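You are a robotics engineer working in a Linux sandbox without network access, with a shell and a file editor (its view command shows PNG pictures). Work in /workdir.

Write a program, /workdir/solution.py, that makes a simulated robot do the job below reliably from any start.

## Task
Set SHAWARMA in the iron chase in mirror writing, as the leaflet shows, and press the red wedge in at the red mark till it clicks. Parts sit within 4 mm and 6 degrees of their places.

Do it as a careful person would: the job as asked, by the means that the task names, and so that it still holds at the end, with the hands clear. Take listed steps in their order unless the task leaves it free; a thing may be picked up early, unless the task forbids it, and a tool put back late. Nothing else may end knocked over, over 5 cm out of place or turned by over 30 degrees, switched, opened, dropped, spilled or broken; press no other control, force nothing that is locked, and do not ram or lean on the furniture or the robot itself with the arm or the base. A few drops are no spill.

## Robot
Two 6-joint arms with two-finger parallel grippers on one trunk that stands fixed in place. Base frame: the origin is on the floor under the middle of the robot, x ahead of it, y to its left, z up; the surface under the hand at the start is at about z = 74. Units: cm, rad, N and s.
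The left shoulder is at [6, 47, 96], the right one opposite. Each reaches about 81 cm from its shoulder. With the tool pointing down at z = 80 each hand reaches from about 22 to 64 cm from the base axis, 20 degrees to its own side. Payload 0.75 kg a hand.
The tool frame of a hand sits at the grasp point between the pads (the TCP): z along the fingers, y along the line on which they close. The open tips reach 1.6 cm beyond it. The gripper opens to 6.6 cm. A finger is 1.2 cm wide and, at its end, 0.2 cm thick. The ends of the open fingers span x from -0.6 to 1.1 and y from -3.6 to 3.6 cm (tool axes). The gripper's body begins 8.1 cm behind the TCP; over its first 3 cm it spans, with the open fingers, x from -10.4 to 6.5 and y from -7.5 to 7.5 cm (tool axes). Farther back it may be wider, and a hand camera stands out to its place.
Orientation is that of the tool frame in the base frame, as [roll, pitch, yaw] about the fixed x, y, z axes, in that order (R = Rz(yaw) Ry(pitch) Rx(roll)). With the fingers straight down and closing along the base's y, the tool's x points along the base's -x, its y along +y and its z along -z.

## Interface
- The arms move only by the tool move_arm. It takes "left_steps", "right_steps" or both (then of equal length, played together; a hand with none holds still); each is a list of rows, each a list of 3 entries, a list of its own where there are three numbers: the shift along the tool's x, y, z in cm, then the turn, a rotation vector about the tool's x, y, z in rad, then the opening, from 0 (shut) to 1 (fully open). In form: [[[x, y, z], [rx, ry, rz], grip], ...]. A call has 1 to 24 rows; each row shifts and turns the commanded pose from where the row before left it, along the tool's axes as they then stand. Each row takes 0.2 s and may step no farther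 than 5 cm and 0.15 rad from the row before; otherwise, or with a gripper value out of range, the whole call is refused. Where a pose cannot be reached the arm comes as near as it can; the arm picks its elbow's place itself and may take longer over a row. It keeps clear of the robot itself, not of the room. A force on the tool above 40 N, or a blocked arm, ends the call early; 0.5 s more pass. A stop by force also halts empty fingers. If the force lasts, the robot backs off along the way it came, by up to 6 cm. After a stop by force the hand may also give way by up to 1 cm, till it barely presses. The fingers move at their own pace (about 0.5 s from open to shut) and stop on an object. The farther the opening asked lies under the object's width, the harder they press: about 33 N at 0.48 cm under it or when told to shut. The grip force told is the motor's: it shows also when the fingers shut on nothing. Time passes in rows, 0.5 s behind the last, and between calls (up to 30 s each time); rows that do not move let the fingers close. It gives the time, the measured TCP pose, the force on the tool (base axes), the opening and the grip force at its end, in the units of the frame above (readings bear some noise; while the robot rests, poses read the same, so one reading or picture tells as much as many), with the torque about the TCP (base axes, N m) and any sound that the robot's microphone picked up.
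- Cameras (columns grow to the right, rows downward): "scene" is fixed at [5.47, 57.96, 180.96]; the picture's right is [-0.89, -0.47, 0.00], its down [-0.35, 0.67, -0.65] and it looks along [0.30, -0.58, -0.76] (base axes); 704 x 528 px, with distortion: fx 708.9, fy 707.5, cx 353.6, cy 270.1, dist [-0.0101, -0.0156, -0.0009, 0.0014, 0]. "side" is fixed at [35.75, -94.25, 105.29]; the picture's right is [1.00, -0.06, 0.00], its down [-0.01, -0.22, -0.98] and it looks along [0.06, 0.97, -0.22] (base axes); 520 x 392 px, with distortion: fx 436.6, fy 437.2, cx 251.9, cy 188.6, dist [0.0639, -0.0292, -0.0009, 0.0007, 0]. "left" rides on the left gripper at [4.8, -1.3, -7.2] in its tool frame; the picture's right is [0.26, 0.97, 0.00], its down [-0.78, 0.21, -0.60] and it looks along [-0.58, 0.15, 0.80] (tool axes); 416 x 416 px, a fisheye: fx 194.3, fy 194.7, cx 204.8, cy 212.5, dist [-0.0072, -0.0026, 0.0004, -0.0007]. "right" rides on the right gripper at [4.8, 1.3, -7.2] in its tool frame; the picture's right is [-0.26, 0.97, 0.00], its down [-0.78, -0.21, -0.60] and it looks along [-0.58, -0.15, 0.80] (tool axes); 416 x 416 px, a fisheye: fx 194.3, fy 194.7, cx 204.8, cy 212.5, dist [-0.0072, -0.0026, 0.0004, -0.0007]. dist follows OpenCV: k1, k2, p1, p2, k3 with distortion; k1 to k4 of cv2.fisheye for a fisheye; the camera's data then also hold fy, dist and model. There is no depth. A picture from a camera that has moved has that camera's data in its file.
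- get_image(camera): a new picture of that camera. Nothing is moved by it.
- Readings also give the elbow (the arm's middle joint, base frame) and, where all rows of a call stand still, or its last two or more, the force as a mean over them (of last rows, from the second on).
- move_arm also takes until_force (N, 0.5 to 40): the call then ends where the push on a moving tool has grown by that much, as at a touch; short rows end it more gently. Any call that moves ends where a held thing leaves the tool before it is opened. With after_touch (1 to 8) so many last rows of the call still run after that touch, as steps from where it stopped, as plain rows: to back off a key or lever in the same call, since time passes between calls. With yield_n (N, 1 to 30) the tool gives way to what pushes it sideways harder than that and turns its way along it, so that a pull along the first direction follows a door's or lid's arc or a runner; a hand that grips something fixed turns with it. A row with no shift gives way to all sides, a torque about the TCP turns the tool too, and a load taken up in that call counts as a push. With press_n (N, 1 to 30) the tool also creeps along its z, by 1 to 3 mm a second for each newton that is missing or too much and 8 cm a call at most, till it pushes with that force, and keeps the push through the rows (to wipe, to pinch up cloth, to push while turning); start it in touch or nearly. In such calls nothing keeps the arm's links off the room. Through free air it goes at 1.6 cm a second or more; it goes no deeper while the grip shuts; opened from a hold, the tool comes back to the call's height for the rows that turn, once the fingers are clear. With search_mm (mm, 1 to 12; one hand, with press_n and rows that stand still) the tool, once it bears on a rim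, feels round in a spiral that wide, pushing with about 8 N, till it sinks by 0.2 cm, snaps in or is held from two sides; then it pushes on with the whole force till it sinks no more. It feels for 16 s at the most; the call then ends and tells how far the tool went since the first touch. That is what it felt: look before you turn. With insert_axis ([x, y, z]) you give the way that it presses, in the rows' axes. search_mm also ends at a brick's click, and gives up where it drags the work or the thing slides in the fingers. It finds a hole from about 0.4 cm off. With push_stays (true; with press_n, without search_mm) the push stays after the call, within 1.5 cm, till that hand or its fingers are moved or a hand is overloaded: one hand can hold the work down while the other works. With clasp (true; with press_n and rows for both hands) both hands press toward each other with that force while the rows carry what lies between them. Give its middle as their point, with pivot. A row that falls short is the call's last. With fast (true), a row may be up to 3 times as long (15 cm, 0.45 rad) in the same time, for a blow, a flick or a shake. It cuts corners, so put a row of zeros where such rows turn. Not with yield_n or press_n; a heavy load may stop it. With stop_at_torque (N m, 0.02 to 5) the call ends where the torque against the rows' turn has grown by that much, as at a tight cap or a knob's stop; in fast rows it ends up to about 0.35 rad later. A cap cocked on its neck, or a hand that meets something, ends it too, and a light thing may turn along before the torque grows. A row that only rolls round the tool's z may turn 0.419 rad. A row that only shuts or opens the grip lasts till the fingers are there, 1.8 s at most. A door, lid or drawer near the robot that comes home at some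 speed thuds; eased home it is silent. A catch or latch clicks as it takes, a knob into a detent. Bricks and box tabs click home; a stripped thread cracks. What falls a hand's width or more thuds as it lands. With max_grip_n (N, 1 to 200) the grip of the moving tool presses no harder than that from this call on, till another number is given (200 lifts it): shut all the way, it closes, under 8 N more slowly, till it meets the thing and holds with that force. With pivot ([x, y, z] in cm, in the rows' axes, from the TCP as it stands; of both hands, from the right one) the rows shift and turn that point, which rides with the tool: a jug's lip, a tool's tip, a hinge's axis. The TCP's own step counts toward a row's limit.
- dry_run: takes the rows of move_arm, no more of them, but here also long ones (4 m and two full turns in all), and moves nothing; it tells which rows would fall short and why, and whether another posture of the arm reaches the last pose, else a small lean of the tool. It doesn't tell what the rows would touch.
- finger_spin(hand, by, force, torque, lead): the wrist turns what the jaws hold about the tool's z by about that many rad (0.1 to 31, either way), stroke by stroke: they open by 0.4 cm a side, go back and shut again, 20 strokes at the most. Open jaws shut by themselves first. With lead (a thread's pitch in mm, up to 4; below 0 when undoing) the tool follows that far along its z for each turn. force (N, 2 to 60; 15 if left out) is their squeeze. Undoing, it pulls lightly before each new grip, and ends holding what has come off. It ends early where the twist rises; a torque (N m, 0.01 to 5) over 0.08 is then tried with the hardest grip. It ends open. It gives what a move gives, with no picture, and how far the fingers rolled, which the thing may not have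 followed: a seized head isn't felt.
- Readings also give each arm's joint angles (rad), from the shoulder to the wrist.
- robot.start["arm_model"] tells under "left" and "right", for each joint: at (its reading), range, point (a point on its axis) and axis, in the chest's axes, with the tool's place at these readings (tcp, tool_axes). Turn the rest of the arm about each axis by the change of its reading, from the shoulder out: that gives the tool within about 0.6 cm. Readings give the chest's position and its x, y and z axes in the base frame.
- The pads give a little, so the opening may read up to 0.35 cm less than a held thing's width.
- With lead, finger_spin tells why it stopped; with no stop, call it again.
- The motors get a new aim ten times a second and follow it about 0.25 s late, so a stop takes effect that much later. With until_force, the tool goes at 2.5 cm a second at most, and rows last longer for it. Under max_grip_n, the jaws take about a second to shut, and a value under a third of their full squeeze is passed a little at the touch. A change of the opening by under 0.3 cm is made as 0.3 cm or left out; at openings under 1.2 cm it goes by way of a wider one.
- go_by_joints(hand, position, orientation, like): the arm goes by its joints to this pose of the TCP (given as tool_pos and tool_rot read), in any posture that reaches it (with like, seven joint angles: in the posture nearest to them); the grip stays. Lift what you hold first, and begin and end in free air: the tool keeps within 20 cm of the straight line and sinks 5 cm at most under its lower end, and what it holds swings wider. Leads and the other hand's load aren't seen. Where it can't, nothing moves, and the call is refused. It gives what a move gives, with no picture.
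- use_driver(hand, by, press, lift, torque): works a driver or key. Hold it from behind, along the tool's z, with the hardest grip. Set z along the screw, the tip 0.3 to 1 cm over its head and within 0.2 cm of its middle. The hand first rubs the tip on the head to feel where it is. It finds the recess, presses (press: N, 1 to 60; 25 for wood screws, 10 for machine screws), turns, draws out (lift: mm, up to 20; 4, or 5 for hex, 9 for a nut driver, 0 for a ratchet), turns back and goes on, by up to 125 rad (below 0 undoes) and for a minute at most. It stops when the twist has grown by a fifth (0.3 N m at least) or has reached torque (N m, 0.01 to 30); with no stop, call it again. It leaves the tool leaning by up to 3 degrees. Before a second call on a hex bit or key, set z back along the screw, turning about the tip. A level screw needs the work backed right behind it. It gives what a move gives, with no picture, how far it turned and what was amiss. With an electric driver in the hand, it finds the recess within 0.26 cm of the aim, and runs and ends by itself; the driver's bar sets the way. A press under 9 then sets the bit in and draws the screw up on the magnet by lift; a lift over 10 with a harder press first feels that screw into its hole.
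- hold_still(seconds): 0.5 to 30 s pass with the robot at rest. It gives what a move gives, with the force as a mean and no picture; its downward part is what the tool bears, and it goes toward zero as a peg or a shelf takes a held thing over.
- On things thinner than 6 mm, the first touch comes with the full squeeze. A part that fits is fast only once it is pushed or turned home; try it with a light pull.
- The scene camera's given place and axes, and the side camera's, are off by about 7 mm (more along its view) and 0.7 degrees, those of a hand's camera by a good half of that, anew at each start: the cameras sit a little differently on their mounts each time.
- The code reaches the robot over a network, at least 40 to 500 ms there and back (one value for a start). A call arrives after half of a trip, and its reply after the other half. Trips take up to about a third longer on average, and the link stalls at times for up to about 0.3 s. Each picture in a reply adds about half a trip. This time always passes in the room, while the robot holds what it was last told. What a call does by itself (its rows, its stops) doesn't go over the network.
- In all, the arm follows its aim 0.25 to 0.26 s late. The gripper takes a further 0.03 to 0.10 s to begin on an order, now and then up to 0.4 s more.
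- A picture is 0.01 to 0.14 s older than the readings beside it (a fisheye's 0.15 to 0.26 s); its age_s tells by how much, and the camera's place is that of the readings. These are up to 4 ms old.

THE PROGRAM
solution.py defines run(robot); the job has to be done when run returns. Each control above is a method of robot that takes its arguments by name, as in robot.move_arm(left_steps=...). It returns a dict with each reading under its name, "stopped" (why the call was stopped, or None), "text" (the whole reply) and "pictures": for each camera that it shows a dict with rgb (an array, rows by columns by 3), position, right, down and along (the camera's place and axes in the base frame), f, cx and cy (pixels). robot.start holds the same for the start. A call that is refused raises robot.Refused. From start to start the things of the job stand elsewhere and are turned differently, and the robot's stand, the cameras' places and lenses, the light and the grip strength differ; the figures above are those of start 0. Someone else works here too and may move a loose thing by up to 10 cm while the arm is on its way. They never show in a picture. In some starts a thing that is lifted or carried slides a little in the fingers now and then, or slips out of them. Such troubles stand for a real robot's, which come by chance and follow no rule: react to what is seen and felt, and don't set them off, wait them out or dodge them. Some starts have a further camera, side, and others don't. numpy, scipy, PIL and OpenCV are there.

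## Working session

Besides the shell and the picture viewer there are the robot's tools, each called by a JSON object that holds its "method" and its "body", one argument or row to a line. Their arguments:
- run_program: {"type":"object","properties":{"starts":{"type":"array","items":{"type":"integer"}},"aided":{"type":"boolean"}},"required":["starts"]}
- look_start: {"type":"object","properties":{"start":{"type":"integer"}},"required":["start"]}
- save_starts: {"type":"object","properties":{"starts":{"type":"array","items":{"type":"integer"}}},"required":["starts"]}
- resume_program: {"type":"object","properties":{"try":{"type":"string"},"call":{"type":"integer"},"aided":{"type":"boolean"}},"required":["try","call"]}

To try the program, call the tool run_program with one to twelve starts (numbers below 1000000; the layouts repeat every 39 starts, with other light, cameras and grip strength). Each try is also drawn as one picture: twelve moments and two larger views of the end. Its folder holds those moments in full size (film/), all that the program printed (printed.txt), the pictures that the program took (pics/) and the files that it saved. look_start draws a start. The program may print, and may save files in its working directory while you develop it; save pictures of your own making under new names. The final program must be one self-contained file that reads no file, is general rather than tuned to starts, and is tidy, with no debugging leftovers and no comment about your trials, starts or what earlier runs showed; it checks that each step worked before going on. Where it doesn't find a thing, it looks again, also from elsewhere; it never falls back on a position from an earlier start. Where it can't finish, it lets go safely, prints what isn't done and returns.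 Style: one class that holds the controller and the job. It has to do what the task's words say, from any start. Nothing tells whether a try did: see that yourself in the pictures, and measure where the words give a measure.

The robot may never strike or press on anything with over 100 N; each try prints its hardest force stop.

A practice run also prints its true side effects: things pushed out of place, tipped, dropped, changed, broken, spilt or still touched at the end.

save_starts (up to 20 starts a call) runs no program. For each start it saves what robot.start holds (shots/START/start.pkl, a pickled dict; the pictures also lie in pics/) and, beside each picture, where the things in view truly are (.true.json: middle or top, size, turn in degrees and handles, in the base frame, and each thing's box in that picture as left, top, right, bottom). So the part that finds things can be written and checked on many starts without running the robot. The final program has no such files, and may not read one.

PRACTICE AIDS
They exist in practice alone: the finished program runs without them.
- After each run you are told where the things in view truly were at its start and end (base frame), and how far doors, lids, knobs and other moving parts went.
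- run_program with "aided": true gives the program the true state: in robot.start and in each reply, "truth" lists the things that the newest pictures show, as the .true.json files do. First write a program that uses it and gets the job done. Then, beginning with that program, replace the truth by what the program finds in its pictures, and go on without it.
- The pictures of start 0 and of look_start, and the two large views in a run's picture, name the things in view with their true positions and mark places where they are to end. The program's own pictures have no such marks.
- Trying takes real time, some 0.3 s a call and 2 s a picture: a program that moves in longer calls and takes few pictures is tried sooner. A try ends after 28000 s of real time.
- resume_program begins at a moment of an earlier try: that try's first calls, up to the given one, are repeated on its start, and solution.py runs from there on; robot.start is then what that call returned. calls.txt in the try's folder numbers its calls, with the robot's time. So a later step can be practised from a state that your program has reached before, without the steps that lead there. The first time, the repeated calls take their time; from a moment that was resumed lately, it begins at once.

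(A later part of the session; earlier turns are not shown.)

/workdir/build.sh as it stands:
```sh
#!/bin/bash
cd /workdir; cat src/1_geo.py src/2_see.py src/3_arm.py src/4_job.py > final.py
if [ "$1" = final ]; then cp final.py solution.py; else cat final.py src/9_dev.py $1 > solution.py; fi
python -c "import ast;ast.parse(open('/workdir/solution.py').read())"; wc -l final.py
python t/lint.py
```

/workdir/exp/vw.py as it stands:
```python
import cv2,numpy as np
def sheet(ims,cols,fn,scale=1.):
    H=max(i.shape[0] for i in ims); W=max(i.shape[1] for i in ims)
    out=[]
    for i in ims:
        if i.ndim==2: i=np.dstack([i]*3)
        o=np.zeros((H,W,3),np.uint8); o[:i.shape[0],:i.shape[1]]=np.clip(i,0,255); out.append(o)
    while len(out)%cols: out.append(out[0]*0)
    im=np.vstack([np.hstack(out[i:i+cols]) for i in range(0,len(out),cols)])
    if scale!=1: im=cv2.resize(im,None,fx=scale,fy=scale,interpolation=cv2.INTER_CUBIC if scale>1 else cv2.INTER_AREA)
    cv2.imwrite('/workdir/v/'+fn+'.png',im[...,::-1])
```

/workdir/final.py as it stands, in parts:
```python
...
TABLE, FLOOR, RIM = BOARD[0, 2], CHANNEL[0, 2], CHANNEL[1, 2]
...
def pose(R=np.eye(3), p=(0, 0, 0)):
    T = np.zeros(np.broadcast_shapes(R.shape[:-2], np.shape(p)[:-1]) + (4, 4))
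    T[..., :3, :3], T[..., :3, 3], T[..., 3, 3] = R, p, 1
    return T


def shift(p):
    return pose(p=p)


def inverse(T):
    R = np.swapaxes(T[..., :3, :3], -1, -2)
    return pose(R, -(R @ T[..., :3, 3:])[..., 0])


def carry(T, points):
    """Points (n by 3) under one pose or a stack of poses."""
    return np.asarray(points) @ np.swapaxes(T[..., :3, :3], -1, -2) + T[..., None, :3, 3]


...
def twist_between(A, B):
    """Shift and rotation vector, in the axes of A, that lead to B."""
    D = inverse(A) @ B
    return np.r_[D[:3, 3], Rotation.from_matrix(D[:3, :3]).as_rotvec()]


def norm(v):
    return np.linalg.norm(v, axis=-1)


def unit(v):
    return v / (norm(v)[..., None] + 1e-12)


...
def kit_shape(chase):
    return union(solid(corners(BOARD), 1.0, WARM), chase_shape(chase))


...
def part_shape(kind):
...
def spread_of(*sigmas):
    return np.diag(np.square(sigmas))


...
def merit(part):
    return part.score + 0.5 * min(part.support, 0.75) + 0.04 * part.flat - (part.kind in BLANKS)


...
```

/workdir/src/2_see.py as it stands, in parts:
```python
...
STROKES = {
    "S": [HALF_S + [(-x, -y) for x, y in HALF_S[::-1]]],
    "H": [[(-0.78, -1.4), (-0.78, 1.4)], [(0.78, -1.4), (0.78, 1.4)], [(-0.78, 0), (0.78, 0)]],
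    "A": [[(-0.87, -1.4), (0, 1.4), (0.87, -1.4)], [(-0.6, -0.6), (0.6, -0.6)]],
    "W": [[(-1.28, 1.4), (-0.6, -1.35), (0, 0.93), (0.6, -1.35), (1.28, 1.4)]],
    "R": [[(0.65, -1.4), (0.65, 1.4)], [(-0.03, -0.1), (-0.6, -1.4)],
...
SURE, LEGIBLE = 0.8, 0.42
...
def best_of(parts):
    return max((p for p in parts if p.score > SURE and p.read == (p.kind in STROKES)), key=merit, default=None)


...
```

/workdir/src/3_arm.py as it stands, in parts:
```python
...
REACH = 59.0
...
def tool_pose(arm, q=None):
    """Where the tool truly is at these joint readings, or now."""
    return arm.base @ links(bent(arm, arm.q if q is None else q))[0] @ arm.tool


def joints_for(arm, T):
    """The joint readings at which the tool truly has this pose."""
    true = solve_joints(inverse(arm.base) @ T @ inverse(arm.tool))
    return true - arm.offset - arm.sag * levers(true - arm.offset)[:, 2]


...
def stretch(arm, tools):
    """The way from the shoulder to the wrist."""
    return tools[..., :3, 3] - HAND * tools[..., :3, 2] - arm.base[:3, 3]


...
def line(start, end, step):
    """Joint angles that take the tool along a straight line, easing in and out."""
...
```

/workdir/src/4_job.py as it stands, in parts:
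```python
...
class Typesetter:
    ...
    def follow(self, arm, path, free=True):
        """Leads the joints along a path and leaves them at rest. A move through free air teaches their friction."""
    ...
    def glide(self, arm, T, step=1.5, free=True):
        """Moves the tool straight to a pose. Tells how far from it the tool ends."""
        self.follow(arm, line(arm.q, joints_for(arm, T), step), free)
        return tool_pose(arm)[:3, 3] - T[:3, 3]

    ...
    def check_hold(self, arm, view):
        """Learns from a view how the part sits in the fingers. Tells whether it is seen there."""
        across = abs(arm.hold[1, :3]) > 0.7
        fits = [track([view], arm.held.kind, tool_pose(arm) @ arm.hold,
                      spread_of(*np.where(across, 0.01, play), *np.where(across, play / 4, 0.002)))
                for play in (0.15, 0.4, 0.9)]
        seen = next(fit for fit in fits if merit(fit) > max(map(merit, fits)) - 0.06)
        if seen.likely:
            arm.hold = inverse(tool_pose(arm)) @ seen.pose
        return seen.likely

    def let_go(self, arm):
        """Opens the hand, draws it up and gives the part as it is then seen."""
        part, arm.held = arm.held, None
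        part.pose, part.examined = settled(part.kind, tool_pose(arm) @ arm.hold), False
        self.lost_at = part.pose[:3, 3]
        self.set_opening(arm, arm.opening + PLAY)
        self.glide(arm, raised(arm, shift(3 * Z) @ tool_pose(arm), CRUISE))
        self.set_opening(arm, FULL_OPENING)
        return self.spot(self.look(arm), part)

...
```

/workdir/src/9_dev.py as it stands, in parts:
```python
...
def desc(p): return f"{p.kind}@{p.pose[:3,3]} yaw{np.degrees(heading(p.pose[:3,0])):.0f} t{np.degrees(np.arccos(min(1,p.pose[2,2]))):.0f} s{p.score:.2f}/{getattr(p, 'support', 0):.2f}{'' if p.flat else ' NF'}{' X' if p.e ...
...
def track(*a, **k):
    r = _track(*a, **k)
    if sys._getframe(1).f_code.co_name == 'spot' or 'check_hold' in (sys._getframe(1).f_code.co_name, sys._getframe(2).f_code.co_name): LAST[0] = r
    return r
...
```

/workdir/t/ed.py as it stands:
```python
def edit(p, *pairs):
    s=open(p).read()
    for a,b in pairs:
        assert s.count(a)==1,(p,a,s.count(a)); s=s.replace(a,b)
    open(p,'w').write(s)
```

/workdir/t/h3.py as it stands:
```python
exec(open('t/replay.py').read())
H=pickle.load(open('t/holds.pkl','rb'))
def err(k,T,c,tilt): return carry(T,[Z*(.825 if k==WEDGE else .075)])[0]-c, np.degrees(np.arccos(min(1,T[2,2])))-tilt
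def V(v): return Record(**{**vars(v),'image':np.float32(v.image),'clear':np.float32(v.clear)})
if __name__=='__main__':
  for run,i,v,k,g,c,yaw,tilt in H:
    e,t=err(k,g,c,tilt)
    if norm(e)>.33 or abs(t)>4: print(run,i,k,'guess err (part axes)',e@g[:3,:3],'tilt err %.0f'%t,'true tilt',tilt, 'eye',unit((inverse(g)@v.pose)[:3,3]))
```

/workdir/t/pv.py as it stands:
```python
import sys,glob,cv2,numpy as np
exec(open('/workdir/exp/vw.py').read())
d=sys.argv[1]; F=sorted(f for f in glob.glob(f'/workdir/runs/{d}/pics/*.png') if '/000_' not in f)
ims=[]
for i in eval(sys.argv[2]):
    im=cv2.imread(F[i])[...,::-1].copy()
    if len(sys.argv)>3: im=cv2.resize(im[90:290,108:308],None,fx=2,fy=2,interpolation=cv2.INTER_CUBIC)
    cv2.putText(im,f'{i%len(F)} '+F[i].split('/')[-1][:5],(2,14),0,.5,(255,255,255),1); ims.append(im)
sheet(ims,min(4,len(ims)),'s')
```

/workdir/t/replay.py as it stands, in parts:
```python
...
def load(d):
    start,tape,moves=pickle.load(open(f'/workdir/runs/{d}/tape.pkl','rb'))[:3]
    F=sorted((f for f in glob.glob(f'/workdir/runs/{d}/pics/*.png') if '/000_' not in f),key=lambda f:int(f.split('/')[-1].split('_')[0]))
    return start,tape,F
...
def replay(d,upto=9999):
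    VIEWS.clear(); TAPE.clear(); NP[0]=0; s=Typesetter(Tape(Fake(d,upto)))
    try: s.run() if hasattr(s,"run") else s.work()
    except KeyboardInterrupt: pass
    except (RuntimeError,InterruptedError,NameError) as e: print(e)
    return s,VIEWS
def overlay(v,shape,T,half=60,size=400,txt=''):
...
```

```bash
cd /workdir && timeout 100 python t/h3.py | grep 019; cat > t/h4.py <<'E'
__name__='x'
exec(open('t/h3.py').read())
def across_of(v,g):
    a=abs(g[:3,:3].T@v.pose[:3,0]); return a==a.max()
def cur(v,k,g):
    across=across_of(v,g)
    fits=[track([v],k,g,spread_of(*np.where(across,.01,p),*np.where(across,p/4,.002))) for p in (.15,.4,.9)]
    return next(f for f in fits if merit(f)>max(map(merit,fits))-.06)
def multi(v,k,g,T=((0,.15),(.35,.15),(.7,.15),(0,.4),(.6,.4),(1.1,.3),(.3,.9)),tol=.06):
    across=across_of(v,g); ax=g[:3,:3]@across; down=unit(ax*ax[2]-Z)
    fits=[track([v],k,shift(d*down)@g,spread_of(*np.where(across,.01,p),*np.where(across,p/4,.002))) for d,p in T]
    return next(f for f in fits if merit(f)>max(map(merit,fits))-tol)
def multi2(v,k,g,T=((0,.25,.04),(.4,.25,.04),(.8,.25,.04),(0,.4,.1),(.6,.4,.1),(.3,.9,.22)),pen=.3):
    across=across_of(v,g); ax=g[:3,:3]@across; down=unit(ax*ax[2]-Z)
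    fits=[track([v],k,shift(d*down)@g,spread_of(*np.where(across,.01,p),*np.where(across,r,.002))) for d,p,r in T]
    return max(fits,key=lambda f:f.score+f.support-pen*norm(twist_between(g,f.pose)[3:])-.03*norm(twist_between(g,f.pose)[:3]))
import sys
M={'cur':cur,'multi':multi,'multi2':multi2}
rng=np.random.default_rng(0)
for name in sys.argv[1:]:
  for slip in (0,1):
    E=[]; rng=np.random.default_rng(0)
    for run,i,v,k,g,c,yaw,tilt in H[::1+slip]:
        if 'block' in k or run=='010_start5': continue
        v=V(v); across=across_of(v,g); ax=g[:3,:3]@across; down=unit(ax*ax[2]-Z)
        g2=shift(-down*slip*rng.uniform(.3,1.0))@g
        f=M[name](v,k,g2); e,t=err(k,f.pose,c,tilt); E.append((norm(e[:2]),abs(e[2]),abs(t),f.likely))
        if not slip and (abs(t)>5 or not f.likely or norm(e)>.5): print('  ',run,i,k,e,'%.0f'%t,f.likely,'%.2f/%.2f'%(f.score,f.support))
    E=np.array(E,float); print(name,slip,len(E),'med',np.median(E,0),'p95',np.percentile(E,95,0),'tilt>5',(E[:,2]>5).sum(),'z>.45',(E[:,1]>.45).sum(),'unlikely',(E[:,3]==0).sum(),flush=True)
E
(timeout 550 python t/h4.py cur multi > /tmp/a.txt 2>&1 &  timeout 550 python t/h4.py multi2 > /tmp/b.txt 2>&1; wait); cat /tmp/a.txt /tmp/b.txt
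```

```text
019_start28 31 A guess err (part axes) [0.   0.01 0.33] tilt err 0 true tilt 0 eye [-0.46  0.08  0.88]
019_start28 35 W guess err (part axes) [0.07 0.05 0.67] tilt err 0 true tilt 0 eye [-0.61  0.08  0.79]
019_start28 36 W guess err (part axes) [ 0.01 -0.02  0.65] tilt err -1 true tilt 1 eye [-0.61  0.08  0.79]
019_start28 52 M guess err (part axes) [-0.05  0.04  0.43] tilt err -1 true tilt 1 eye [-0.3   0.08  0.95]
019_start3 31 A guess err (part axes) [ 0.1  -0.04  0.79] tilt err -1 true tilt 1 eye [0.73 0.11 0.68]
019_start31 48 R guess err (part axes) [0.07 0.04 0.7 ] tilt err -1 true tilt 1 eye [-0.28  0.12  0.95]
019_start32 65 wedge guess err (part axes) [-0.33  0.03  0.06] tilt err 0 true tilt 0 eye [0.03 0.16 0.99]
019_start37 38 W guess err (part axes) [-0.21  0.    0.28] tilt err -2 true tilt 2 eye [-0.95 -0.13  0.29]
019_start37 54 M guess err (part axes) [0.06 0.02 0.8 ] tilt err -6 true tilt 6 eye [0.05 0.13 0.99]
019_start37 71 wedge guess err (part axes) [-0.34  0.04  0.07] tilt err -2 true tilt 2 eye [-0.97 -0.13  0.22]
   015_start26 44 A [-0.06 -0.09 -0.08] 6 True 0.83/0.74
   015_start26 45 A [-0.15 -0.07 -0.09] 6 True 0.96/0.86
   015_start26 92 M [ 0.14 -0.    0.21] -13 True 0.93/0.86
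   016_start2 25 A [-0.02  0.27 -0.14] 11 True 0.97/0.86
   016_start31 90 wedge [-0.04  0.24 -0.12] 7 True 1.05/0.94
   019_start26 29 A [-0.15  0.16 -0.22] 10 True 0.95/0.85
   019_start28 27 A [-0.05 -0.02 -0.11] 11 True 1.00/0.89
   019_start28 35 W [ 0.05 -0.05  0.14] 6 False 0.57/0.68
   019_start3 31 A [-0.04 -0.15  0.33] 15 True 0.76/0.68
   019_start31 63 wedge [-0.04  0.1  -0.13] 7 True 1.05/0.94
cur 0 328 med [0.06 0.09 0.62 1.  ] p95 [0.17 0.18 2.08 1.  ] tilt>5 10 z>.45 0 unlikely 1
cur 1 166 med [0.06 0.13 0.75 1.  ] p95 [0.38 0.94 8.77 1.  ] tilt>5 19 z>.45 24 unlikely 23
   015_start26 44 A [-0.06 -0.09 -0.08] 6 True 0.83/0.74
   015_start26 45 A [-0.15 -0.07 -0.09] 6 True 0.96/0.86
   015_start26 92 M [ 0.14 -0.    0.21] -13 True 0.93/0.86
   016_start10 49 R [-0.04  0.77 -0.62] 19 True 0.95/0.85
   016_start2 25 A [-0.02  0.25 -0.15] 12 True 0.98/0.88
   016_start6 67 A [-0.23 -0.38 -0.23] 12 True 0.98/0.88
   019_start26 29 A [-0.15  0.16 -0.22] 10 True 0.95/0.85
   019_start31 63 wedge [-0.04  0.1  -0.13] 7 True 1.05/0.94
   019_start37 38 W [ 0.   -0.34 -0.34] 12 True 1.01/0.90
multi 0 328 med [0.06 0.08 0.62 1.  ] p95 [0.17 0.19 2.03 1.  ] tilt>5 9 z>.45 1 unlikely 0
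multi 1 166 med [0.06 0.12 0.65 1.  ] p95 [0.17 0.27 2.46 1.  ] tilt>5 3 z>.45 2 unlikely 0
   015_start26 44 A [-0.06 -0.07 -0.07] 6 True 0.83/0.74
   015_start26 45 A [-0.12 -0.02 -0.08] 5 True 0.98/0.87
   015_start26 92 M [0.12 0.01 0.08] -12 True 0.94/0.88
   016_start10 49 R [-0.04  0.77 -0.62] 19 True 0.95/0.85
   016_start14 71 wedge [-0.07  0.14 -0.71] 1 True 0.85/0.76
   016_start2 25 A [-0.02  0.25 -0.15] 12 True 0.98/0.88
   016_start31 15 S [-0.05 -0.04  0.01] 5 True 0.94/0.95
   016_start6 67 A [-0.23 -0.38 -0.23] 12 True 0.98/0.88
   019_start26 29 A [-0.15  0.16 -0.22] 10 True 0.95/0.85
   019_start31 63 wedge [-0.04  0.1  -0.13] 7 True 1.07/0.96
   019_start37 38 W [ 0.01 -0.34 -0.34] 12 True 1.01/0.90
multi2 0 328 med [0.06 0.08 0.68 1.  ] p95 [0.23 0.18 2.49 1.  ] tilt>5 10 z>.45 2 unlikely 0
multi2 1 166 med [0.06 0.09 0.64 1.  ] p95 [0.2  0.2  2.99 1.  ] tilt>5 3 z>.45 1 unlikely 1
```

```bash
cd /workdir && cat > t/h5.py <<'E'
import sys; A=sys.argv; sys.argv=A[:1]
exec(open('t/h4.py').read())
want=[('016_start10',49),('016_start2',25),('016_start6',67),('019_start26',29),('019_start37',38),('019_start28',27),('015_start26',92),('019_start31',63)]
ims=[]
for run,i,v,k,g,c,yaw,tilt in H:
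    if (run,i) in want:
        v=V(v); across=across_of(v,g); ax=g[:3,:3]@across; down=unit(ax*ax[2]-Z)
        print(run,i,k,'across',across,'eye',unit((inverse(g)@v.pose)[:3,3]),'guess err',*err(k,g,c,tilt),'tilt',tilt)
        for d,p in ((0,.15),(.35,.15),(.7,.15),(0,.4),(.6,.4),(1.1,.3),(.3,.9)):
            f=track([v],k,shift(d*down)@g,spread_of(*np.where(across,.01,p),*np.where(across,p/4,.002)))
            e,t=err(k,f.pose,c,tilt); print('    ',d,p,e,'%.0f'%t,'%.2f/%.2f m%.2f'%(f.score,f.support,merit(f)))
        ims.append(np.vstack([overlay(v,part_shape(k),g,70,320,f'{run} {i}'),overlay(v,part_shape(k),multi(v,k,g).pose,70,320)]))
cv2.imwrite('v/s.png',np.hstack(ims[:6])[...,::-1])
E
timeout 300 python t/h5.py
```

```text
015_start26 92 M across [False  True False] eye [ 0.03 -0.11  0.99] guess err [0.06 0.03 0.35] -14.754363880190095 tilt 15Traceback (most recent call last):
  File "/workdir/t/h5.py", line 10, in <module>
    f=track([v],k,shift(d*down)@g,spread_of(*np.where(across,.01,p),*np.where(across,p/4,.002)))
  File "<string>", line 1427, in track
ValueError: call stack is not deep enough
```

View /workdir/v/s.png

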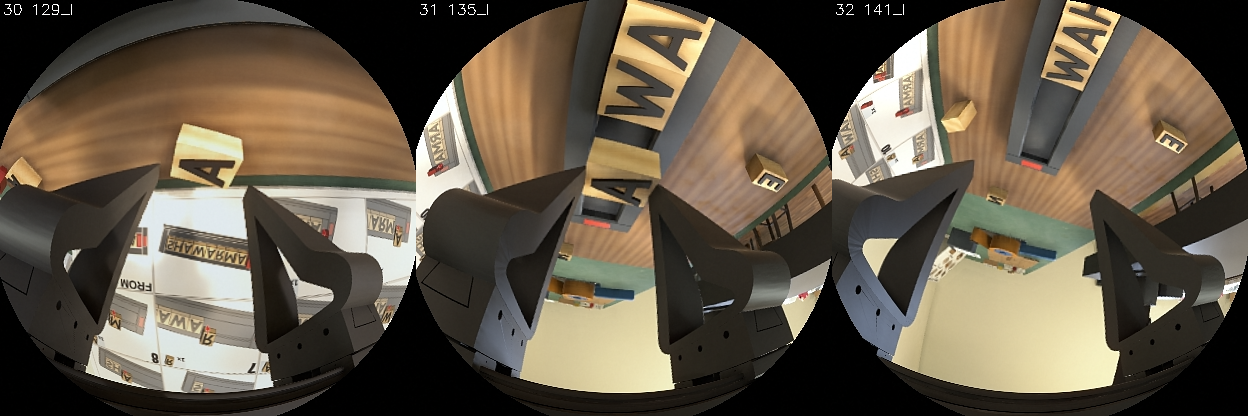

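```bash
cd /workdir && sed -i 's/^want=/track=_track\nwant=/' t/h5.py && timeout 300 python t/h5.py
```

```text
015_start26 92 M across [False  True False] eye [ 0.03 -0.11  0.99] guess err [0.06 0.03 0.35] -14.754363880190095 tilt 15
     0 0.15 [ 0.14 -0.    0.21] -13 0.93/0.86 m1.30
     0.35 0.15 [0.12 0.01 0.08] -12 0.94/0.88 m1.31
     0.7 0.15 [ 0.12  0.   -0.04] -11 0.94/0.87 m1.32
     0 0.4 [0.07 0.04 0.04] -8 0.95/0.86 m1.33
     0.6 0.4 [0.07 0.04 0.02] -8 0.95/0.86 m1.33
     1.1 0.3 [ 0.06  0.04 -0.01] -7 0.95/0.84 m1.33
     0.3 0.9 [0.07 0.04 0.03] -8 0.95/0.86 m1.33
016_start10 49 R across [False  True False] eye [ 0.91 -0.12  0.4 ] guess err [-0.04 -0.21  0.06] -0.5432167303281481 tilt 1
     0 0.15 [-0.04 -0.15  0.09] -0 0.71/0.63 m1.03
     0.35 0.15 [-0.04 -0.23 -0.31] 0 0.42/0.38 m0.61
     0.7 0.15 [-0.04 -0.19 -0.61] -1 0.35/0.31 m0.50
     0 0.4 [-0.04  0.07  0.04] 1 0.85/0.76 m1.23
     0.6 0.4 [-0.04 -0.41 -0.2 ] 19 0.74/0.66 m1.06
     1.1 0.3 [-0.04 -0.22 -0.63] 1 0.33/0.30 m0.48
     0.3 0.9 [-0.04  0.77 -0.62] 19 0.95/0.85 m1.33
016_start2 25 A across [False  True False] eye [ 0.95 -0.09  0.3 ] guess err [-0.03  0.18  0.16] 0.13761277439215328 tilt 0
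     0 0.15 [-0.03  0.24  0.05] 1 0.80/0.71 m1.16
     0.35 0.15 [-0.03  0.17 -0.18] 1 0.54/0.49 m0.79
     0.7 0.15 [-0.02  0.15 -0.51] 1 0.34/0.30 m0.49
     0 0.4 [-0.03  0.29  0.03] 1 0.78/0.69 m1.12
     0.6 0.4 [-0.02  0.15 -0.37] 2 0.40/0.35 m0.57
     1.1 0.3 [-0.02  0.14 -0.83] 0 0.15/0.14 m0.22
     0.3 0.9 [-0.02  0.25 -0.15] 12 0.98/0.88 m1.35
016_start6 67 A across [False  True False] eye [0.95 0.12 0.29] guess err [0.02 0.05 0.01] 0.1416085495877144 tilt 0
     0 0.15 [0.02 0.04 0.02] 0 0.92/0.82 m1.30
     0.35 0.15 [ 0.02  0.05 -0.37] 0 0.49/0.43 m0.70
     0.7 0.15 [ 0.02  0.05 -0.59] 1 0.38/0.34 m0.55
     0 0.4 [-0.34 -0.57 -0.11] 1 0.88/0.79 m1.26
     0.6 0.4 [ 0.07  0.14 -0.41] 1 0.47/0.42 m0.67
     1.1 0.3 [ 0.05  0.1  -1.13] 0 0.15/0.14 m0.22
     0.3 0.9 [-0.23 -0.38 -0.23] 12 0.98/0.88 m1.36
019_start26 29 A across [False  True False] eye [-0.94  0.11  0.31] guess err [-0.07  0.03 -0.15] -0.5433105089158581 tilt 1
     0 0.15 [-0.09  0.07 -0.03] 0 0.87/0.78 m1.24
     0.35 0.15 [-0.08  0.05 -0.45] 0 0.42/0.38 m0.61
     0.7 0.15 [-0.09  0.07 -0.69] -1 0.25/0.23 m0.37
     0 0.4 [-0.15  0.16 -0.22] 10 0.95/0.85 m1.32
     0.6 0.4 [-0.21  0.27 -0.53] 0 0.38/0.34 m0.56
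     1.1 0.3 [-0.07  0.03 -1.25] -1 0.03/0.03 m0.05
     0.3 0.9 [-0.23  0.31 -0.26] 11 0.92/0.82 m1.29
019_start28 27 A across [False  True False] eye [-0.95  0.08  0.29] guess err [-0.02  0.04 -0.03] 0.3071385065119221 tilt 0
     0 0.15 [-0.05 -0.02  0.04] 0 0.86/0.77 m1.23
     0.35 0.15 [-0.05 -0.03 -0.36] 1 0.44/0.39 m0.63
     0.7 0.15 [-0.04 -0.02 -0.57] 0 0.32/0.28 m0.46
     0 0.4 [-0.08 -0.07  0.05] 0 0.80/0.72 m1.16
     0.6 0.4 [-0.11 -0.12 -0.35] 1 0.44/0.39 m0.63
     1.1 0.3 [-0.07 -0.07 -1.13] 0 0.07/0.06 m0.10
     0.3 0.9 [-0.56 -0.91  0.1 ] 11 0.71/0.63 m1.02
019_start31 63 wedge across [False  True False] eye [-0.94  0.12  0.33] guess err [-0.04 -0.06 -0.13] 0.20176033937968105 tilt 0
     0 0.15 [-0.04  0.15 -0.08] 0 0.91/0.82 m1.29
     0.35 0.15 [-0.04 -0.08 -0.44] 1 0.33/0.29 m0.48
     0.7 0.15 [-0.04 -0.09 -0.87] 1 0.40/0.36 m0.58
     0 0.4 [-0.04  0.19 -0.09] 0 0.91/0.82 m1.29
     0.6 0.4 [-0.04 -0.11 -0.37] 1 0.27/0.24 m0.40
     1.1 0.3 [-0.04 -0.06 -1.1 ] 1 0.43/0.38 m0.62
     0.3 0.9 [-0.04  0.1  -0.13] 7 1.05/0.94 m1.43
019_start37 38 W across [False  True False] eye [-0.95 -0.13  0.29] guess err [-0.    0.21  0.28] -1.8005760089000675 tilt 2
     0 0.15 [-0.    0.1   0.19] -1 0.67/0.59 m0.96
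     0.35 0.15 [-0.01  0.14 -0.01] -1 0.69/0.61 m0.99
     0.7 0.15 [-0.    0.36 -0.37] -1 0.60/0.54 m0.87
     0 0.4 [-0.01  0.41  0.2 ] 6 0.72/0.64 m1.04
     0.6 0.4 [-0.01  1.62  0.12] 11 0.85/0.76 m1.23
     1.1 0.3 [-0.    0.28 -0.61] -2 0.53/0.48 m0.77
     0.3 0.9 [ 0.   -0.34 -0.34] 12 1.01/0.90 m1.38
```

View /workdir/v/s.png

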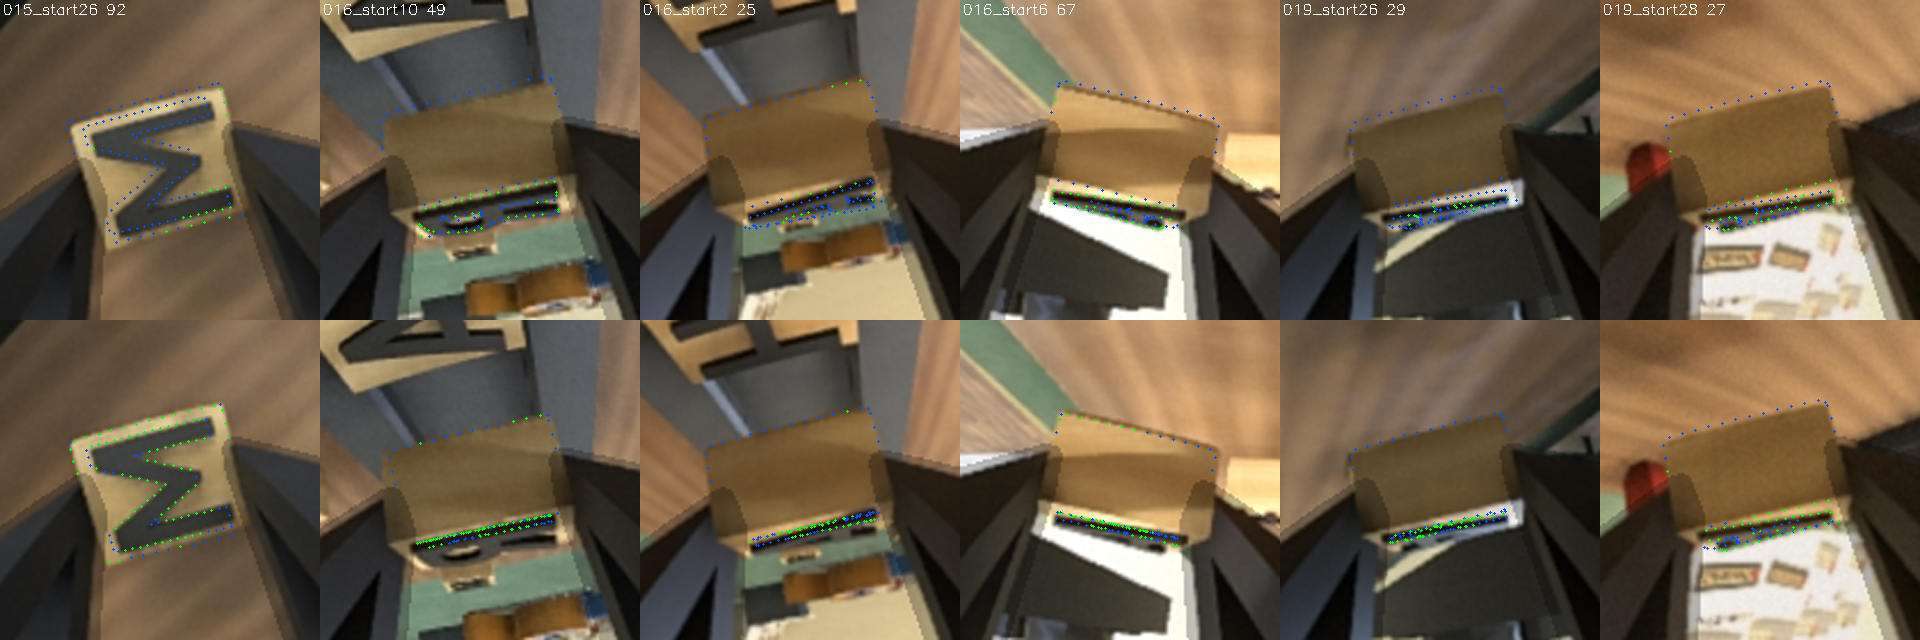

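```bash
cd /workdir && python - <<'E'
exec(open('t/ed.py').read())
edit('t/h4.py',("import sys\nM={","""def m3(v,k,g,T=((0,.15),(0,.4),(.35,.15),(.7,.15),(1.05,.3),(.3,.9)),pen=1.5,pt=.1):
    across=across_of(v,g); ax=g[:3,:3]@across; down=unit(ax*ax[2]-Z)
    fits=[track([v],k,shift(d*down)@g,spread_of(*np.where(across,.01,p),*np.where(across,p/4,.002))) for d,p in T]
    return max(fits,key=lambda f:merit(f)-norm(twist_between(g,f.pose)*np.repeat([pt,pen],3)))
def m4(v,k,g): return m3(v,k,g,[(d,p) for d in (0,.35,.7,1.05) for p in (.15,.45)],2.0,.15)
import sys\nM={'m3':m3,'m4':m4,"""))
E
(timeout 550 python t/h4.py m3 > /tmp/a.txt 2>&1 &  timeout 550 python t/h4.py m4 > /tmp/b.txt 2>&1; wait); cat /tmp/a.txt /tmp/b.txt
```

```text
   015_start26 44 A [-0.06 -0.09 -0.08] 6 True 0.83/0.74
   015_start26 45 A [-0.15 -0.07 -0.09] 6 True 0.96/0.86
   015_start26 92 M [ 0.14 -0.    0.21] -13 True 0.93/0.86
   015_start37 162 wedge [-0.09  0.   -0.32] -6 True 0.99/0.88
   019_start37 38 W [ 0.   -0.34 -0.34] 12 True 1.01/0.90
m3 0 328 med [0.05 0.07 0.6  1.  ] p95 [0.17 0.18 1.8  1.  ] tilt>5 5 z>.45 0 unlikely 0
m3 1 166 med [0.06 0.1  0.58 1.  ] p95 [0.17 0.25 2.39 1.  ] tilt>5 1 z>.45 0 unlikely 0
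   015_start26 44 A [-0.06 -0.09 -0.08] 6 True 0.83/0.74
   015_start26 45 A [-0.16 -0.08 -0.09] 6 True 0.96/0.86
   015_start26 92 M [ 0.14 -0.    0.21] -13 True 0.93/0.86
   015_start37 162 wedge [-0.09  0.   -0.32] -6 True 0.99/0.88
m4 0 328 med [0.05 0.07 0.58 1.  ] p95 [0.17 0.17 1.75 1.  ] tilt>5 4 z>.45 0 unlikely 0
m4 1 166 med [0.06 0.11 0.58 1.  ] p95 [0.17 0.25 2.22 1.  ] tilt>5 1 z>.45 0 unlikely 0
```

```bash
cd /workdir && python - <<'E'
exec(open('t/ed.py').read())
edit('src/4_job.py',
('''        across = abs(arm.hold[1, :3]) > 0.7
        fits = [track([view], arm.held.kind, tool_pose(arm) @ arm.hold,
                      spread_of(*np.where(across, 0.01, play), *np.where(across, play / 4, 0.002)))
                for play in (0.15, 0.4, 0.9)]
        seen = next(fit for fit in fits if merit(fit) > max(map(merit, fits)) - 0.06)
        if seen.likely:
            arm.hold = inverse(tool_pose(arm)) @ seen.pose
''','''        tool, across = tool_pose(arm), abs(arm.hold[1, :3]) > 0.7
        expected, down = tool @ arm.hold, unit(tool[:3, 1] * tool[2, 1] - Z)
        fits = [track([view], arm.held.kind, shift(slip * down) @ expected,
                      spread_of(*np.where(across, 0.01, play), *np.where(across, play / 4, 0.002)))
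                for slip in (0, 0.35, 0.7, 1.05) for play in (0.15, 0.45)]
        seen = max(fits, key=lambda fit: merit(fit) - norm(twist_between(expected, fit.pose) * np.repeat([0.15, 2], 3)))
        if seen.likely:
            arm.hold = inverse(tool) @ seen.pose
'''),
('''        self.follow(arm, line(arm.q, joints_for(arm, T), step), free)
''','''        if norm(stretch(arm, T)) > REACH + 1.2:
            raise InterruptedError(f"the {arm.name} arm is too short")
        self.follow(arm, line(arm.q, joints_for(arm, T), step), free)
'''),
('''        part, arm.held = arm.held, None
''','''        if carry(tool_pose(arm) @ arm.hold, part_shape(arm.held.kind).vertices)[:, 2].min() > RIM:
            raise InterruptedError(f"the {arm.held.kind} is still in the air")
        part, arm.held = arm.held, None
'''))
E
./build.sh; grep -hoE "[A-Za-z]+@\[[^]]*\] yaw[-0-9]+ t[0-9]+ s[0-9.]+/0\.[0-4][0-9]( NF)?( X)?" runs/019*/log.txt | sort | uniq -c | awk '{print}' | head -40; cat t/b3.py
```

```text
1387 final.py
      2 A@[ 1.71 -2.    2.27] yaw-90 t0 s0.35/0.31
      2 A@[9.4  8.61 1.32] yaw18 t22 s0.86/0.41 NF
      1 H@[ 15.24 -13.65  -0.13] yaw-62 t60 s0.21/0.19 NF
      2 H@[ 15.45 -13.55  -0.14] yaw-59 t61 s0.89/0.31 NF X
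      1 H@[-19.32  14.78   1.07] yaw37 t78 s0.13/0.31 NF
      2 H@[-19.37  14.71   1.33] yaw30 t84 s0.84/0.40 NF X
      1 W@[10.67 13.12  1.08] yaw23 t0 s0.02/0.00 NF
exec(open('t/replay.py').read())
import time
for f in sorted(glob.glob('t/views_*.pkl')):
  V,EX=pickle.load(open(f,'rb'))
  for p,a,b in EX:
    t0=time.time(); r=(lambda:identify(V[a:b],p))(); print(f[8:-4],b-1,b-a,desc(p),'->',r and desc(r)+' %.2f'%r.support,'%.1fs'%(time.time()-t0))
```

```bash
cd /workdir && cp solution.py /tmp/before.py && python - <<'E'
exec(open('t/ed.py').read())
edit('src/2_see.py',
('''    return max((p for p in parts if p.score > SURE and p.read == (p.kind in STROKES)), key=merit, default=None)
''','''    sure = [part for part in parts if part.score > SURE and part.support > 0.45 and part.read == (part.kind in STROKES)]
    return max(sure, key=merit, default=None)
'''))
E
./build.sh; (SRC=/tmp/before.py timeout 550 python t/b3.py > /tmp/a.txt 2>&1 & timeout 550 python t/b3.py > /tmp/b.txt 2>&1; wait); wc -l /tmp/a.txt; diff <(sed 's/ [0-9.]*s$//' /tmp/a.txt) <(sed 's/ [0-9.]*s$//' /tmp/b.txt); grep -c None /tmp/b.txt; grep None /tmp/b.txt
```

```text
1388 final.py
92 /tmp/a.txt
85c85
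< 019_start32 15 2 H@[-17.73  15.1    0.76] yaw6 t11 s0.96/0.95 NF -> H@[-19.37  14.71   1.33] yaw30 t84 s0.84/0.40 NF 0.40
---
> 019_start32 15 2 H@[-17.73  15.1    0.76] yaw6 t11 s0.96/0.95 NF -> None
88c88
< 019_start35 15 2 H@[ 15.65 -15.63   0.18] yaw-55 t23 s0.87/0.86 NF -> H@[ 15.45 -13.55  -0.14] yaw-59 t61 s0.89/0.31 NF 0.31
---
> 019_start35 15 2 H@[ 15.65 -15.63   0.18] yaw-55 t23 s0.87/0.86 NF -> None
13
015_start27 85 4 narrow block@[ 12.54 -30.25   1.62] yaw179 t81 s1.04/0.00 NF -> None 4.0s
015_start27 111 4 wide block@[ 12.38 -30.11   2.02] yaw-0 t94 s1.01/0.00 NF -> None 3.8s
018_start15 29 2 A@[17.45  2.44  0.1 ] yaw3 t90 s0.81/0.49 -> None 3.7s
018_start27 16 4 narrow block@[25.49  2.83  0.6 ] yaw4 t48 s0.85/0.76 NF -> None 0.2s
019_start3 67 2 A@[9.4  8.61 1.32] yaw18 t22 s0.86/0.41 NF -> None 3.9s
019_start3 74 2 wide block@[-24.55 -10.79   0.69] yaw-179 t74 s0.81/0.72 NF -> None 0.5s
019_start3 92 2 narrow block@[-24.48 -26.66   0.9 ] yaw0 t29 s0.88/0.78 NF -> None 0.2s
019_start3 98 4 middling block@[-24.89  20.52   0.86] yaw-0 t92 s0.99/0.89 NF -> None 1.9s
019_start3 102 4 middling block@[-24.83  17.65   0.99] yaw0 t81 s0.99/0.88 NF -> None 2.6s
019_start3 104 2 narrow block@[-24.54 -11.06   0.62] yaw0 t30 s0.87/0.78 NF -> None 2.6s
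019_start32 15 2 H@[-17.73  15.1    0.76] yaw6 t11 s0.96/0.95 NF -> None 5.5s
019_start32 28 2 wide block@[  6.26 -31.1    2.08] yaw-56 t39 s0.90/0.80 NF -> None 2.7s
019_start35 15 2 H@[ 15.65 -15.63   0.18] yaw-55 t23 s0.87/0.86 NF -> None 2.4s
```

```bash
cd /workdir && sed -n 18,36p runs/019_start32/log.txt; sed -n 18,36p runs/019_start35/log.txt; python t/pv.py 019_start32 "[14,15,16,17]"
```

```text
     M@[  6.97 -33.04   0.63] yaw151 t29 s0.87/0.85 NF
[25|9] PLAN S S@[-18.1   -0.64   1.08] yaw162 t0 s0.96/0.75 right span 3.6 back 0.50 roll 0.0 tilt 30 reach 47.9   0.3s
[32|11]  pick None S@[-18.04  -0.65   1.18] yaw163 t0 s0.93/0.87 moved [ 0.06 -0.01  0.1 ] miss [-0.03 -0.06  0.05] 3.5
[35|12]   reg right 113 [-0.08 -0.13 -0.02]
[35|12]   hold True [-0.02 -0.   -0.11  0.    0.01  0.  ] 0.93 at [-0.11 -9.79  5.49] [-3.9 -2.7 -0.7]
[41|13]   letgo at [ -0.   -10.27   2.42] [0.8 1.7 0.8] -> S@[  0.01 -10.25   2.4 ] yaw90 t0 s0.95/0.70 seat [ -0.   -10.36   2.28] chase [0.01 0.01]
[46|14]   reg left 30 [-0.11  0.07 -0.07]
[50|15] EXAMINE H@[-17.73  15.1    0.76] yaw6 t11 s0.96/0.95 NF -> ['H@[-19.37  14.71   1.33] yaw30 t84 s0.84/0.40 NF X']
[50|15] PLAN H H@[-19.37  14.71   1.33] yaw30 t84 s0.84/0.40 NF X left span 3.6 back 0.75 roll 0.0 tilt 44 reach 45.2   0.3s
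[56|17]  notice gone [] new ['H@[-17.62  14.84   1.08] yaw7 t0 s0.87/0.81']
[56|17]  FAIL pick the H is not where it was H@[-19.32  14.78   1.07] yaw37 t78 s0.13/0.31 NF [(4.69, array([-4.1,  5. ,  1.1]))]
[58|17] PLAN H H@[-17.62  14.84   1.08] yaw7 t0 s0.87/0.81 left span 3.6 back 0.15 roll 0.0 tilt 40 reach 44.2   0.1s
[64|19]  pick None H@[-17.58  14.87   1.07] yaw6 t0 s0.86/0.74 moved [ 0.04  0.03 -0.  ] miss [ 0.1  -0.05  0.09] 3.5
[67|20]   reg left 69 [ 0.03  0.08 -0.2 ]
[67|20]   hold True [-0.22 -0.   -0.09 -0.   -0.02 -0.  ] 0.86 at [ 0.05 -7.51  5.48] [ 0.4 -0.5 -0.2]
[73|21]   letgo at [ 0.04 -8.23  2.46] [0.7 3.6 5.9] -> H@[-0.06 -8.11  2.33] yaw90 t0 s0.93/0.89 seat [-0.01 -8.16  2.28] chase [0.02 0.01]
[73|21] PLAN A A@[ -8.29 -17.03   1.08] yaw-113 t0 s0.94/0.70 right span 3.6 back 0.15 roll 0.0 tilt 0 reach 37.7   0.1s
[81|23]  pick None A@[ -8.37 -16.99   1.1 ] yaw-112 t0 s0.98/0.93 moved [-0.08  0.04  0.03] miss [-0.12 -0.05  0.05] 3.5
[83|24]   hold True [-0.13  0.01  0.   -0.    0.02 -0.  ] 0.98 at [-0.25 -4.81  5.53] [-6.8 -8.8 -2.3]
[32|11]  pick None S@[-12.65  22.26   1.14] yaw-64 t0 s0.97/0.98 moved [-0.07  0.05  0.07] miss [-0.04  0.05 -0.06] 3.47
[35|12]   reg left 112 [-0.1  -0.09 -0.15]
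[35|12]   hold True [ 0.07 -0.01  0.06  0.    0.01  0.  ] 0.97 at [-0.12 -9.49  5.77] [-9.  11.  -0.9]
[41|13]   letgo at [ -0.03 -10.37   2.47] [-7.7 12.3  3. ] -> S@[ -0.   -10.33   2.37] yaw90 t0 s0.97/0.98 seat [ -0.   -10.36   2.28] chase [0.   0.01]
[50|15] EXAMINE H@[ 15.65 -15.63   0.18] yaw-55 t23 s0.87/0.86 NF -> ['H@[ 15.45 -13.55  -0.14] yaw-59 t61 s0.89/0.31 NF X']
[50|15] PLAN H H@[ 15.45 -13.55  -0.14] yaw-59 t61 s0.89/0.31 NF X right span 3.6 back 0.30 roll -0.3 tilt 9 reach 58.6   0.4s
[52|16]   reg right 0 [0. 0. 0.]
[52|16]  notice gone [] new ['H@[ 15.23 -15.58   0.39] yaw-56 t23 s0.97/0.89 NF']
[52|16]  FAIL pick the H is not where it was H@[ 15.24 -13.65  -0.13] yaw-62 t60 s0.21/0.19 NF [(6.61, array([20.3, 14. , -1.7]))]
[62|18] EXAMINE H@[ 15.23 -15.58   0.39] yaw-56 t23 s0.97/0.89 NF -> ['H@[ 15.4  -15.46   0.65] yaw123 t23 s0.93/0.90 NF X']
[62|18] PLAN H H@[ 15.4  -15.46   0.65] yaw123 t23 s0.93/0.90 NF X right span 2.4 back 0.15 roll 0.0 tilt 18 reach 54.8 rest [  4.   -25.41   2.76] 0.2s
[65|19]   reg right 0 [0. 0. 0.]
[69|20]  pick None H@[ 15.41 -15.52   0.62] yaw124 t23 s0.90/0.90 NF moved [ 0.01 -0.06 -0.03] miss [-0.06 -0.08 -0.04] 2.29
[72|21]   hold True [-0.01 -0.12  0.12 -0.03 -0.    0.  ] 0.90 at [  4.04 -26.15   4.19] [ 2.9  2.3 -1.3]
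[77|22]   letgo at [  3.92 -26.23   1.17] [-4.7 -5.   0.5] -> H@[  3.92 -26.11   1.08] yaw-0 t0 s0.97/0.92 seat [-0.   -8.16  2.28] chase [0.   0.01]
[77|22] PLAN H H@[  3.92 -26.11   1.08] yaw-0 t0 s0.97/0.92 right span 3.6 back 0.15 roll 0.0 tilt 0 reach 43.5   0.1s
[84|24]  pick None H@[  3.94 -26.1    1.11] yaw-1 t0 s0.98/0.91 moved [0.02 0.01 0.03] miss [-0.06 -0.06  0.08] 3.47
[87|25]   hold True [ 0.04  0.    0.02 -0.   -0.01 -0.  ] 0.98 at [ 0.1  -7.46  5.62] [-1.6 -2.4 -2.4]
[93|26]   letgo at [ 0.06 -8.13  2.41] [-0.7  0.7  0.5] -> H@[ 0.05 -8.13  2.32] yaw-90 t0 s0.99/0.99 seat [ 0.   -8.16  2.27] chase [-0.01  0.01]
```

View /workdir/v/s.png

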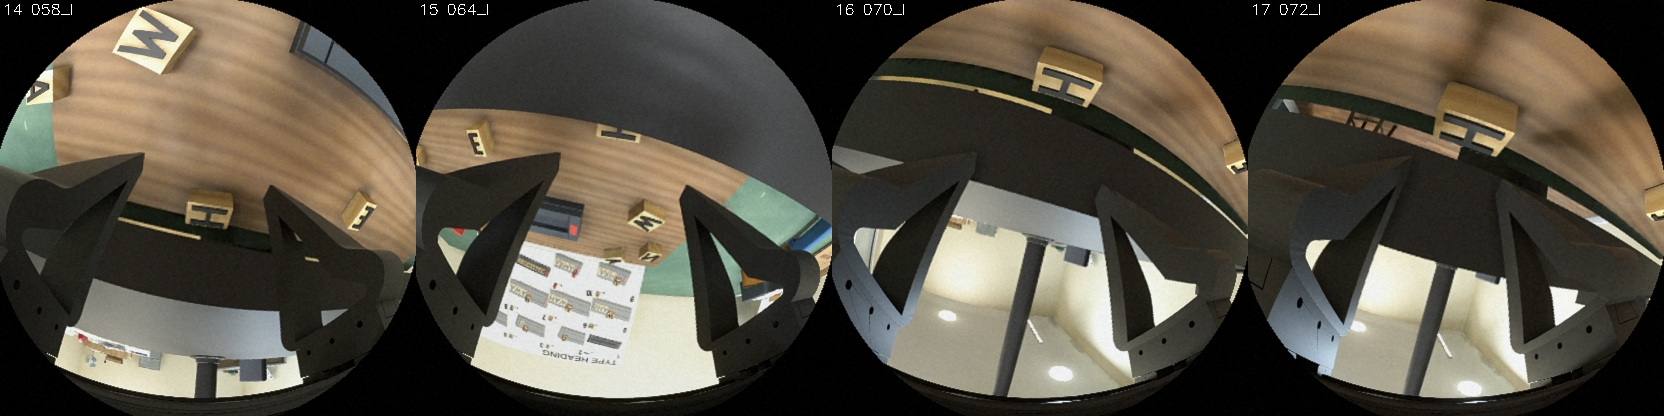

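```bash
cd /workdir && python t/pv.py 019_start35 "[14,15,16,17,18]"
```

```text
(no output)
```

View /workdir/v/s.png

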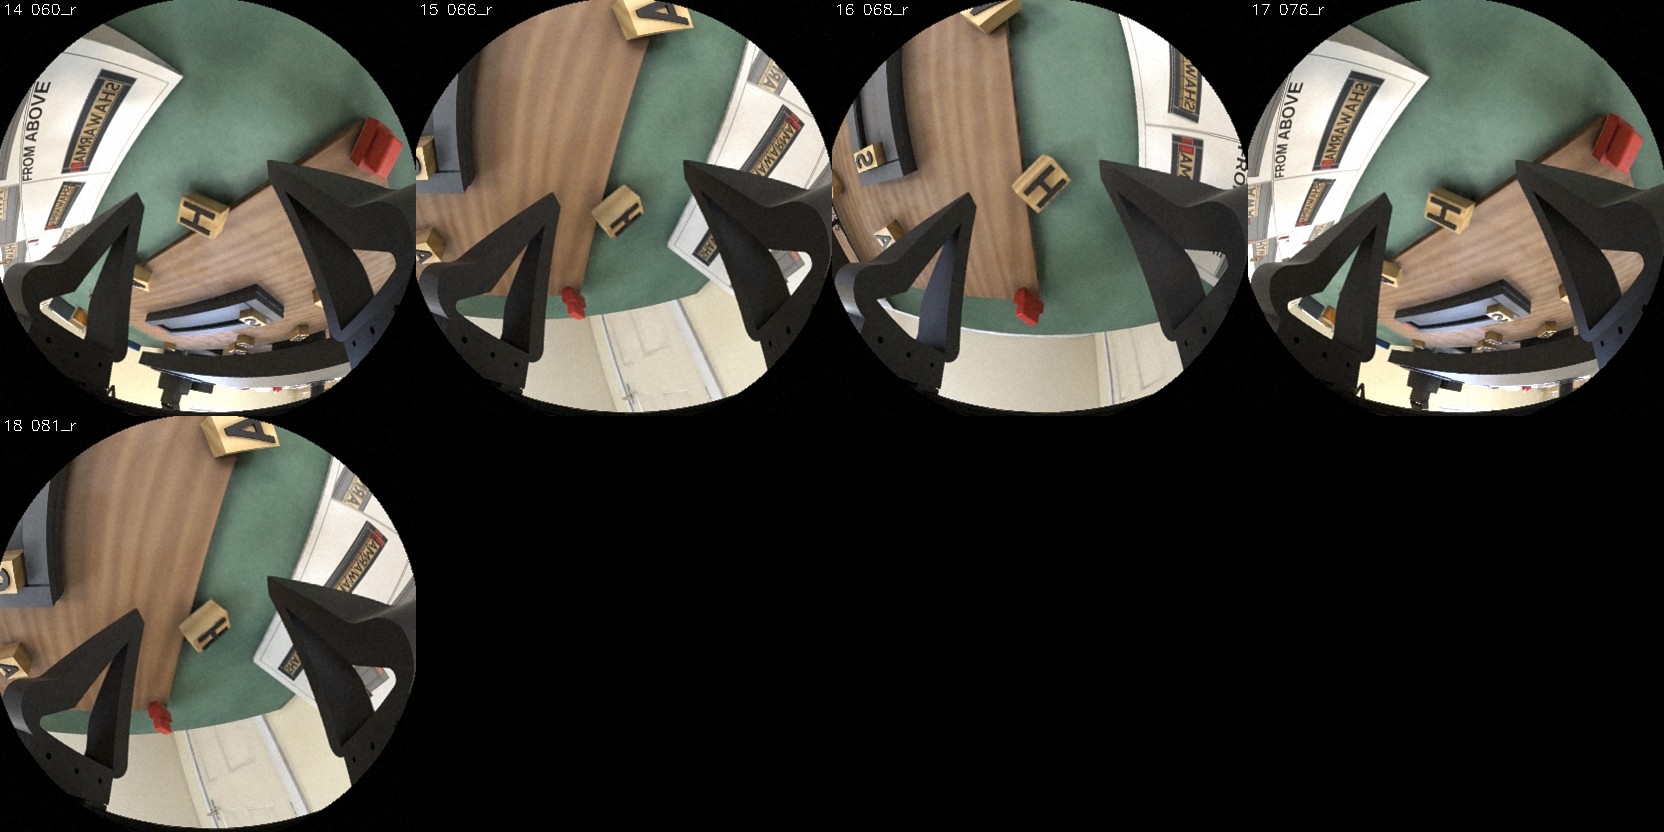

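```bash
cd /workdir && cat > t/i1.py <<'E'
exec(open('t/replay.py').read())
track=_track
V,EX=pickle.load(open('t/views_019_start35.pkl','rb'))
ims=[]
for p,a,b in EX[:2]:
    r=track(V[a:b],p.kind,p.pose); print(desc(p),'->',desc(r),[desc(track([v],p.kind,p.pose)) for v in V[a:b]], desc(track(V[a:b],p.kind,r.pose)))
    ims+=[np.vstack([overlay(v,part_shape(p.kind),p.pose,50,300),overlay(v,part_shape(p.kind),r.pose,50,300)]) for v in V[a:b]]
K=np.hstack([overlay(V[i],kit_shape(pose()),pose(),208,600) for i in (15,16)])
cv2.imwrite('v/s.png',np.vstack([np.hstack(ims),K])[...,::-1])
E
python t/i1.py
```

```text
H@[ 15.65 -15.63   0.18] yaw-55 t23 s0.87/0.86 NF -> H@[ 15.66 -15.82   0.24] yaw-58 t25 s0.31/0.69 NF ['H@[ 15.38 -15.43   0.1 ] yaw-64 t40 s0.01/0.61 NF', 'H@[ 15.44 -15.57   0.59] yaw-58 t24 s0.87/0.92 NF'] H@[ 15.63 -15.82   0.27] yaw-60 t25 s0.31/0.68 NF
H@[ 15.23 -15.58   0.39] yaw-56 t23 s0.97/0.89 NF -> H@[ 15.41 -15.47   0.66] yaw-57 t23 s0.93/0.90 NF ['H@[ 15.38 -15.41   0.57] yaw-57 t23 s0.97/0.87 NF', 'H@[ 15.41 -15.47   0.66] yaw-58 t24 s0.87/0.91 NF'] H@[ 15.41 -15.47   0.66] yaw-57 t23 s0.93/0.90 NF
```

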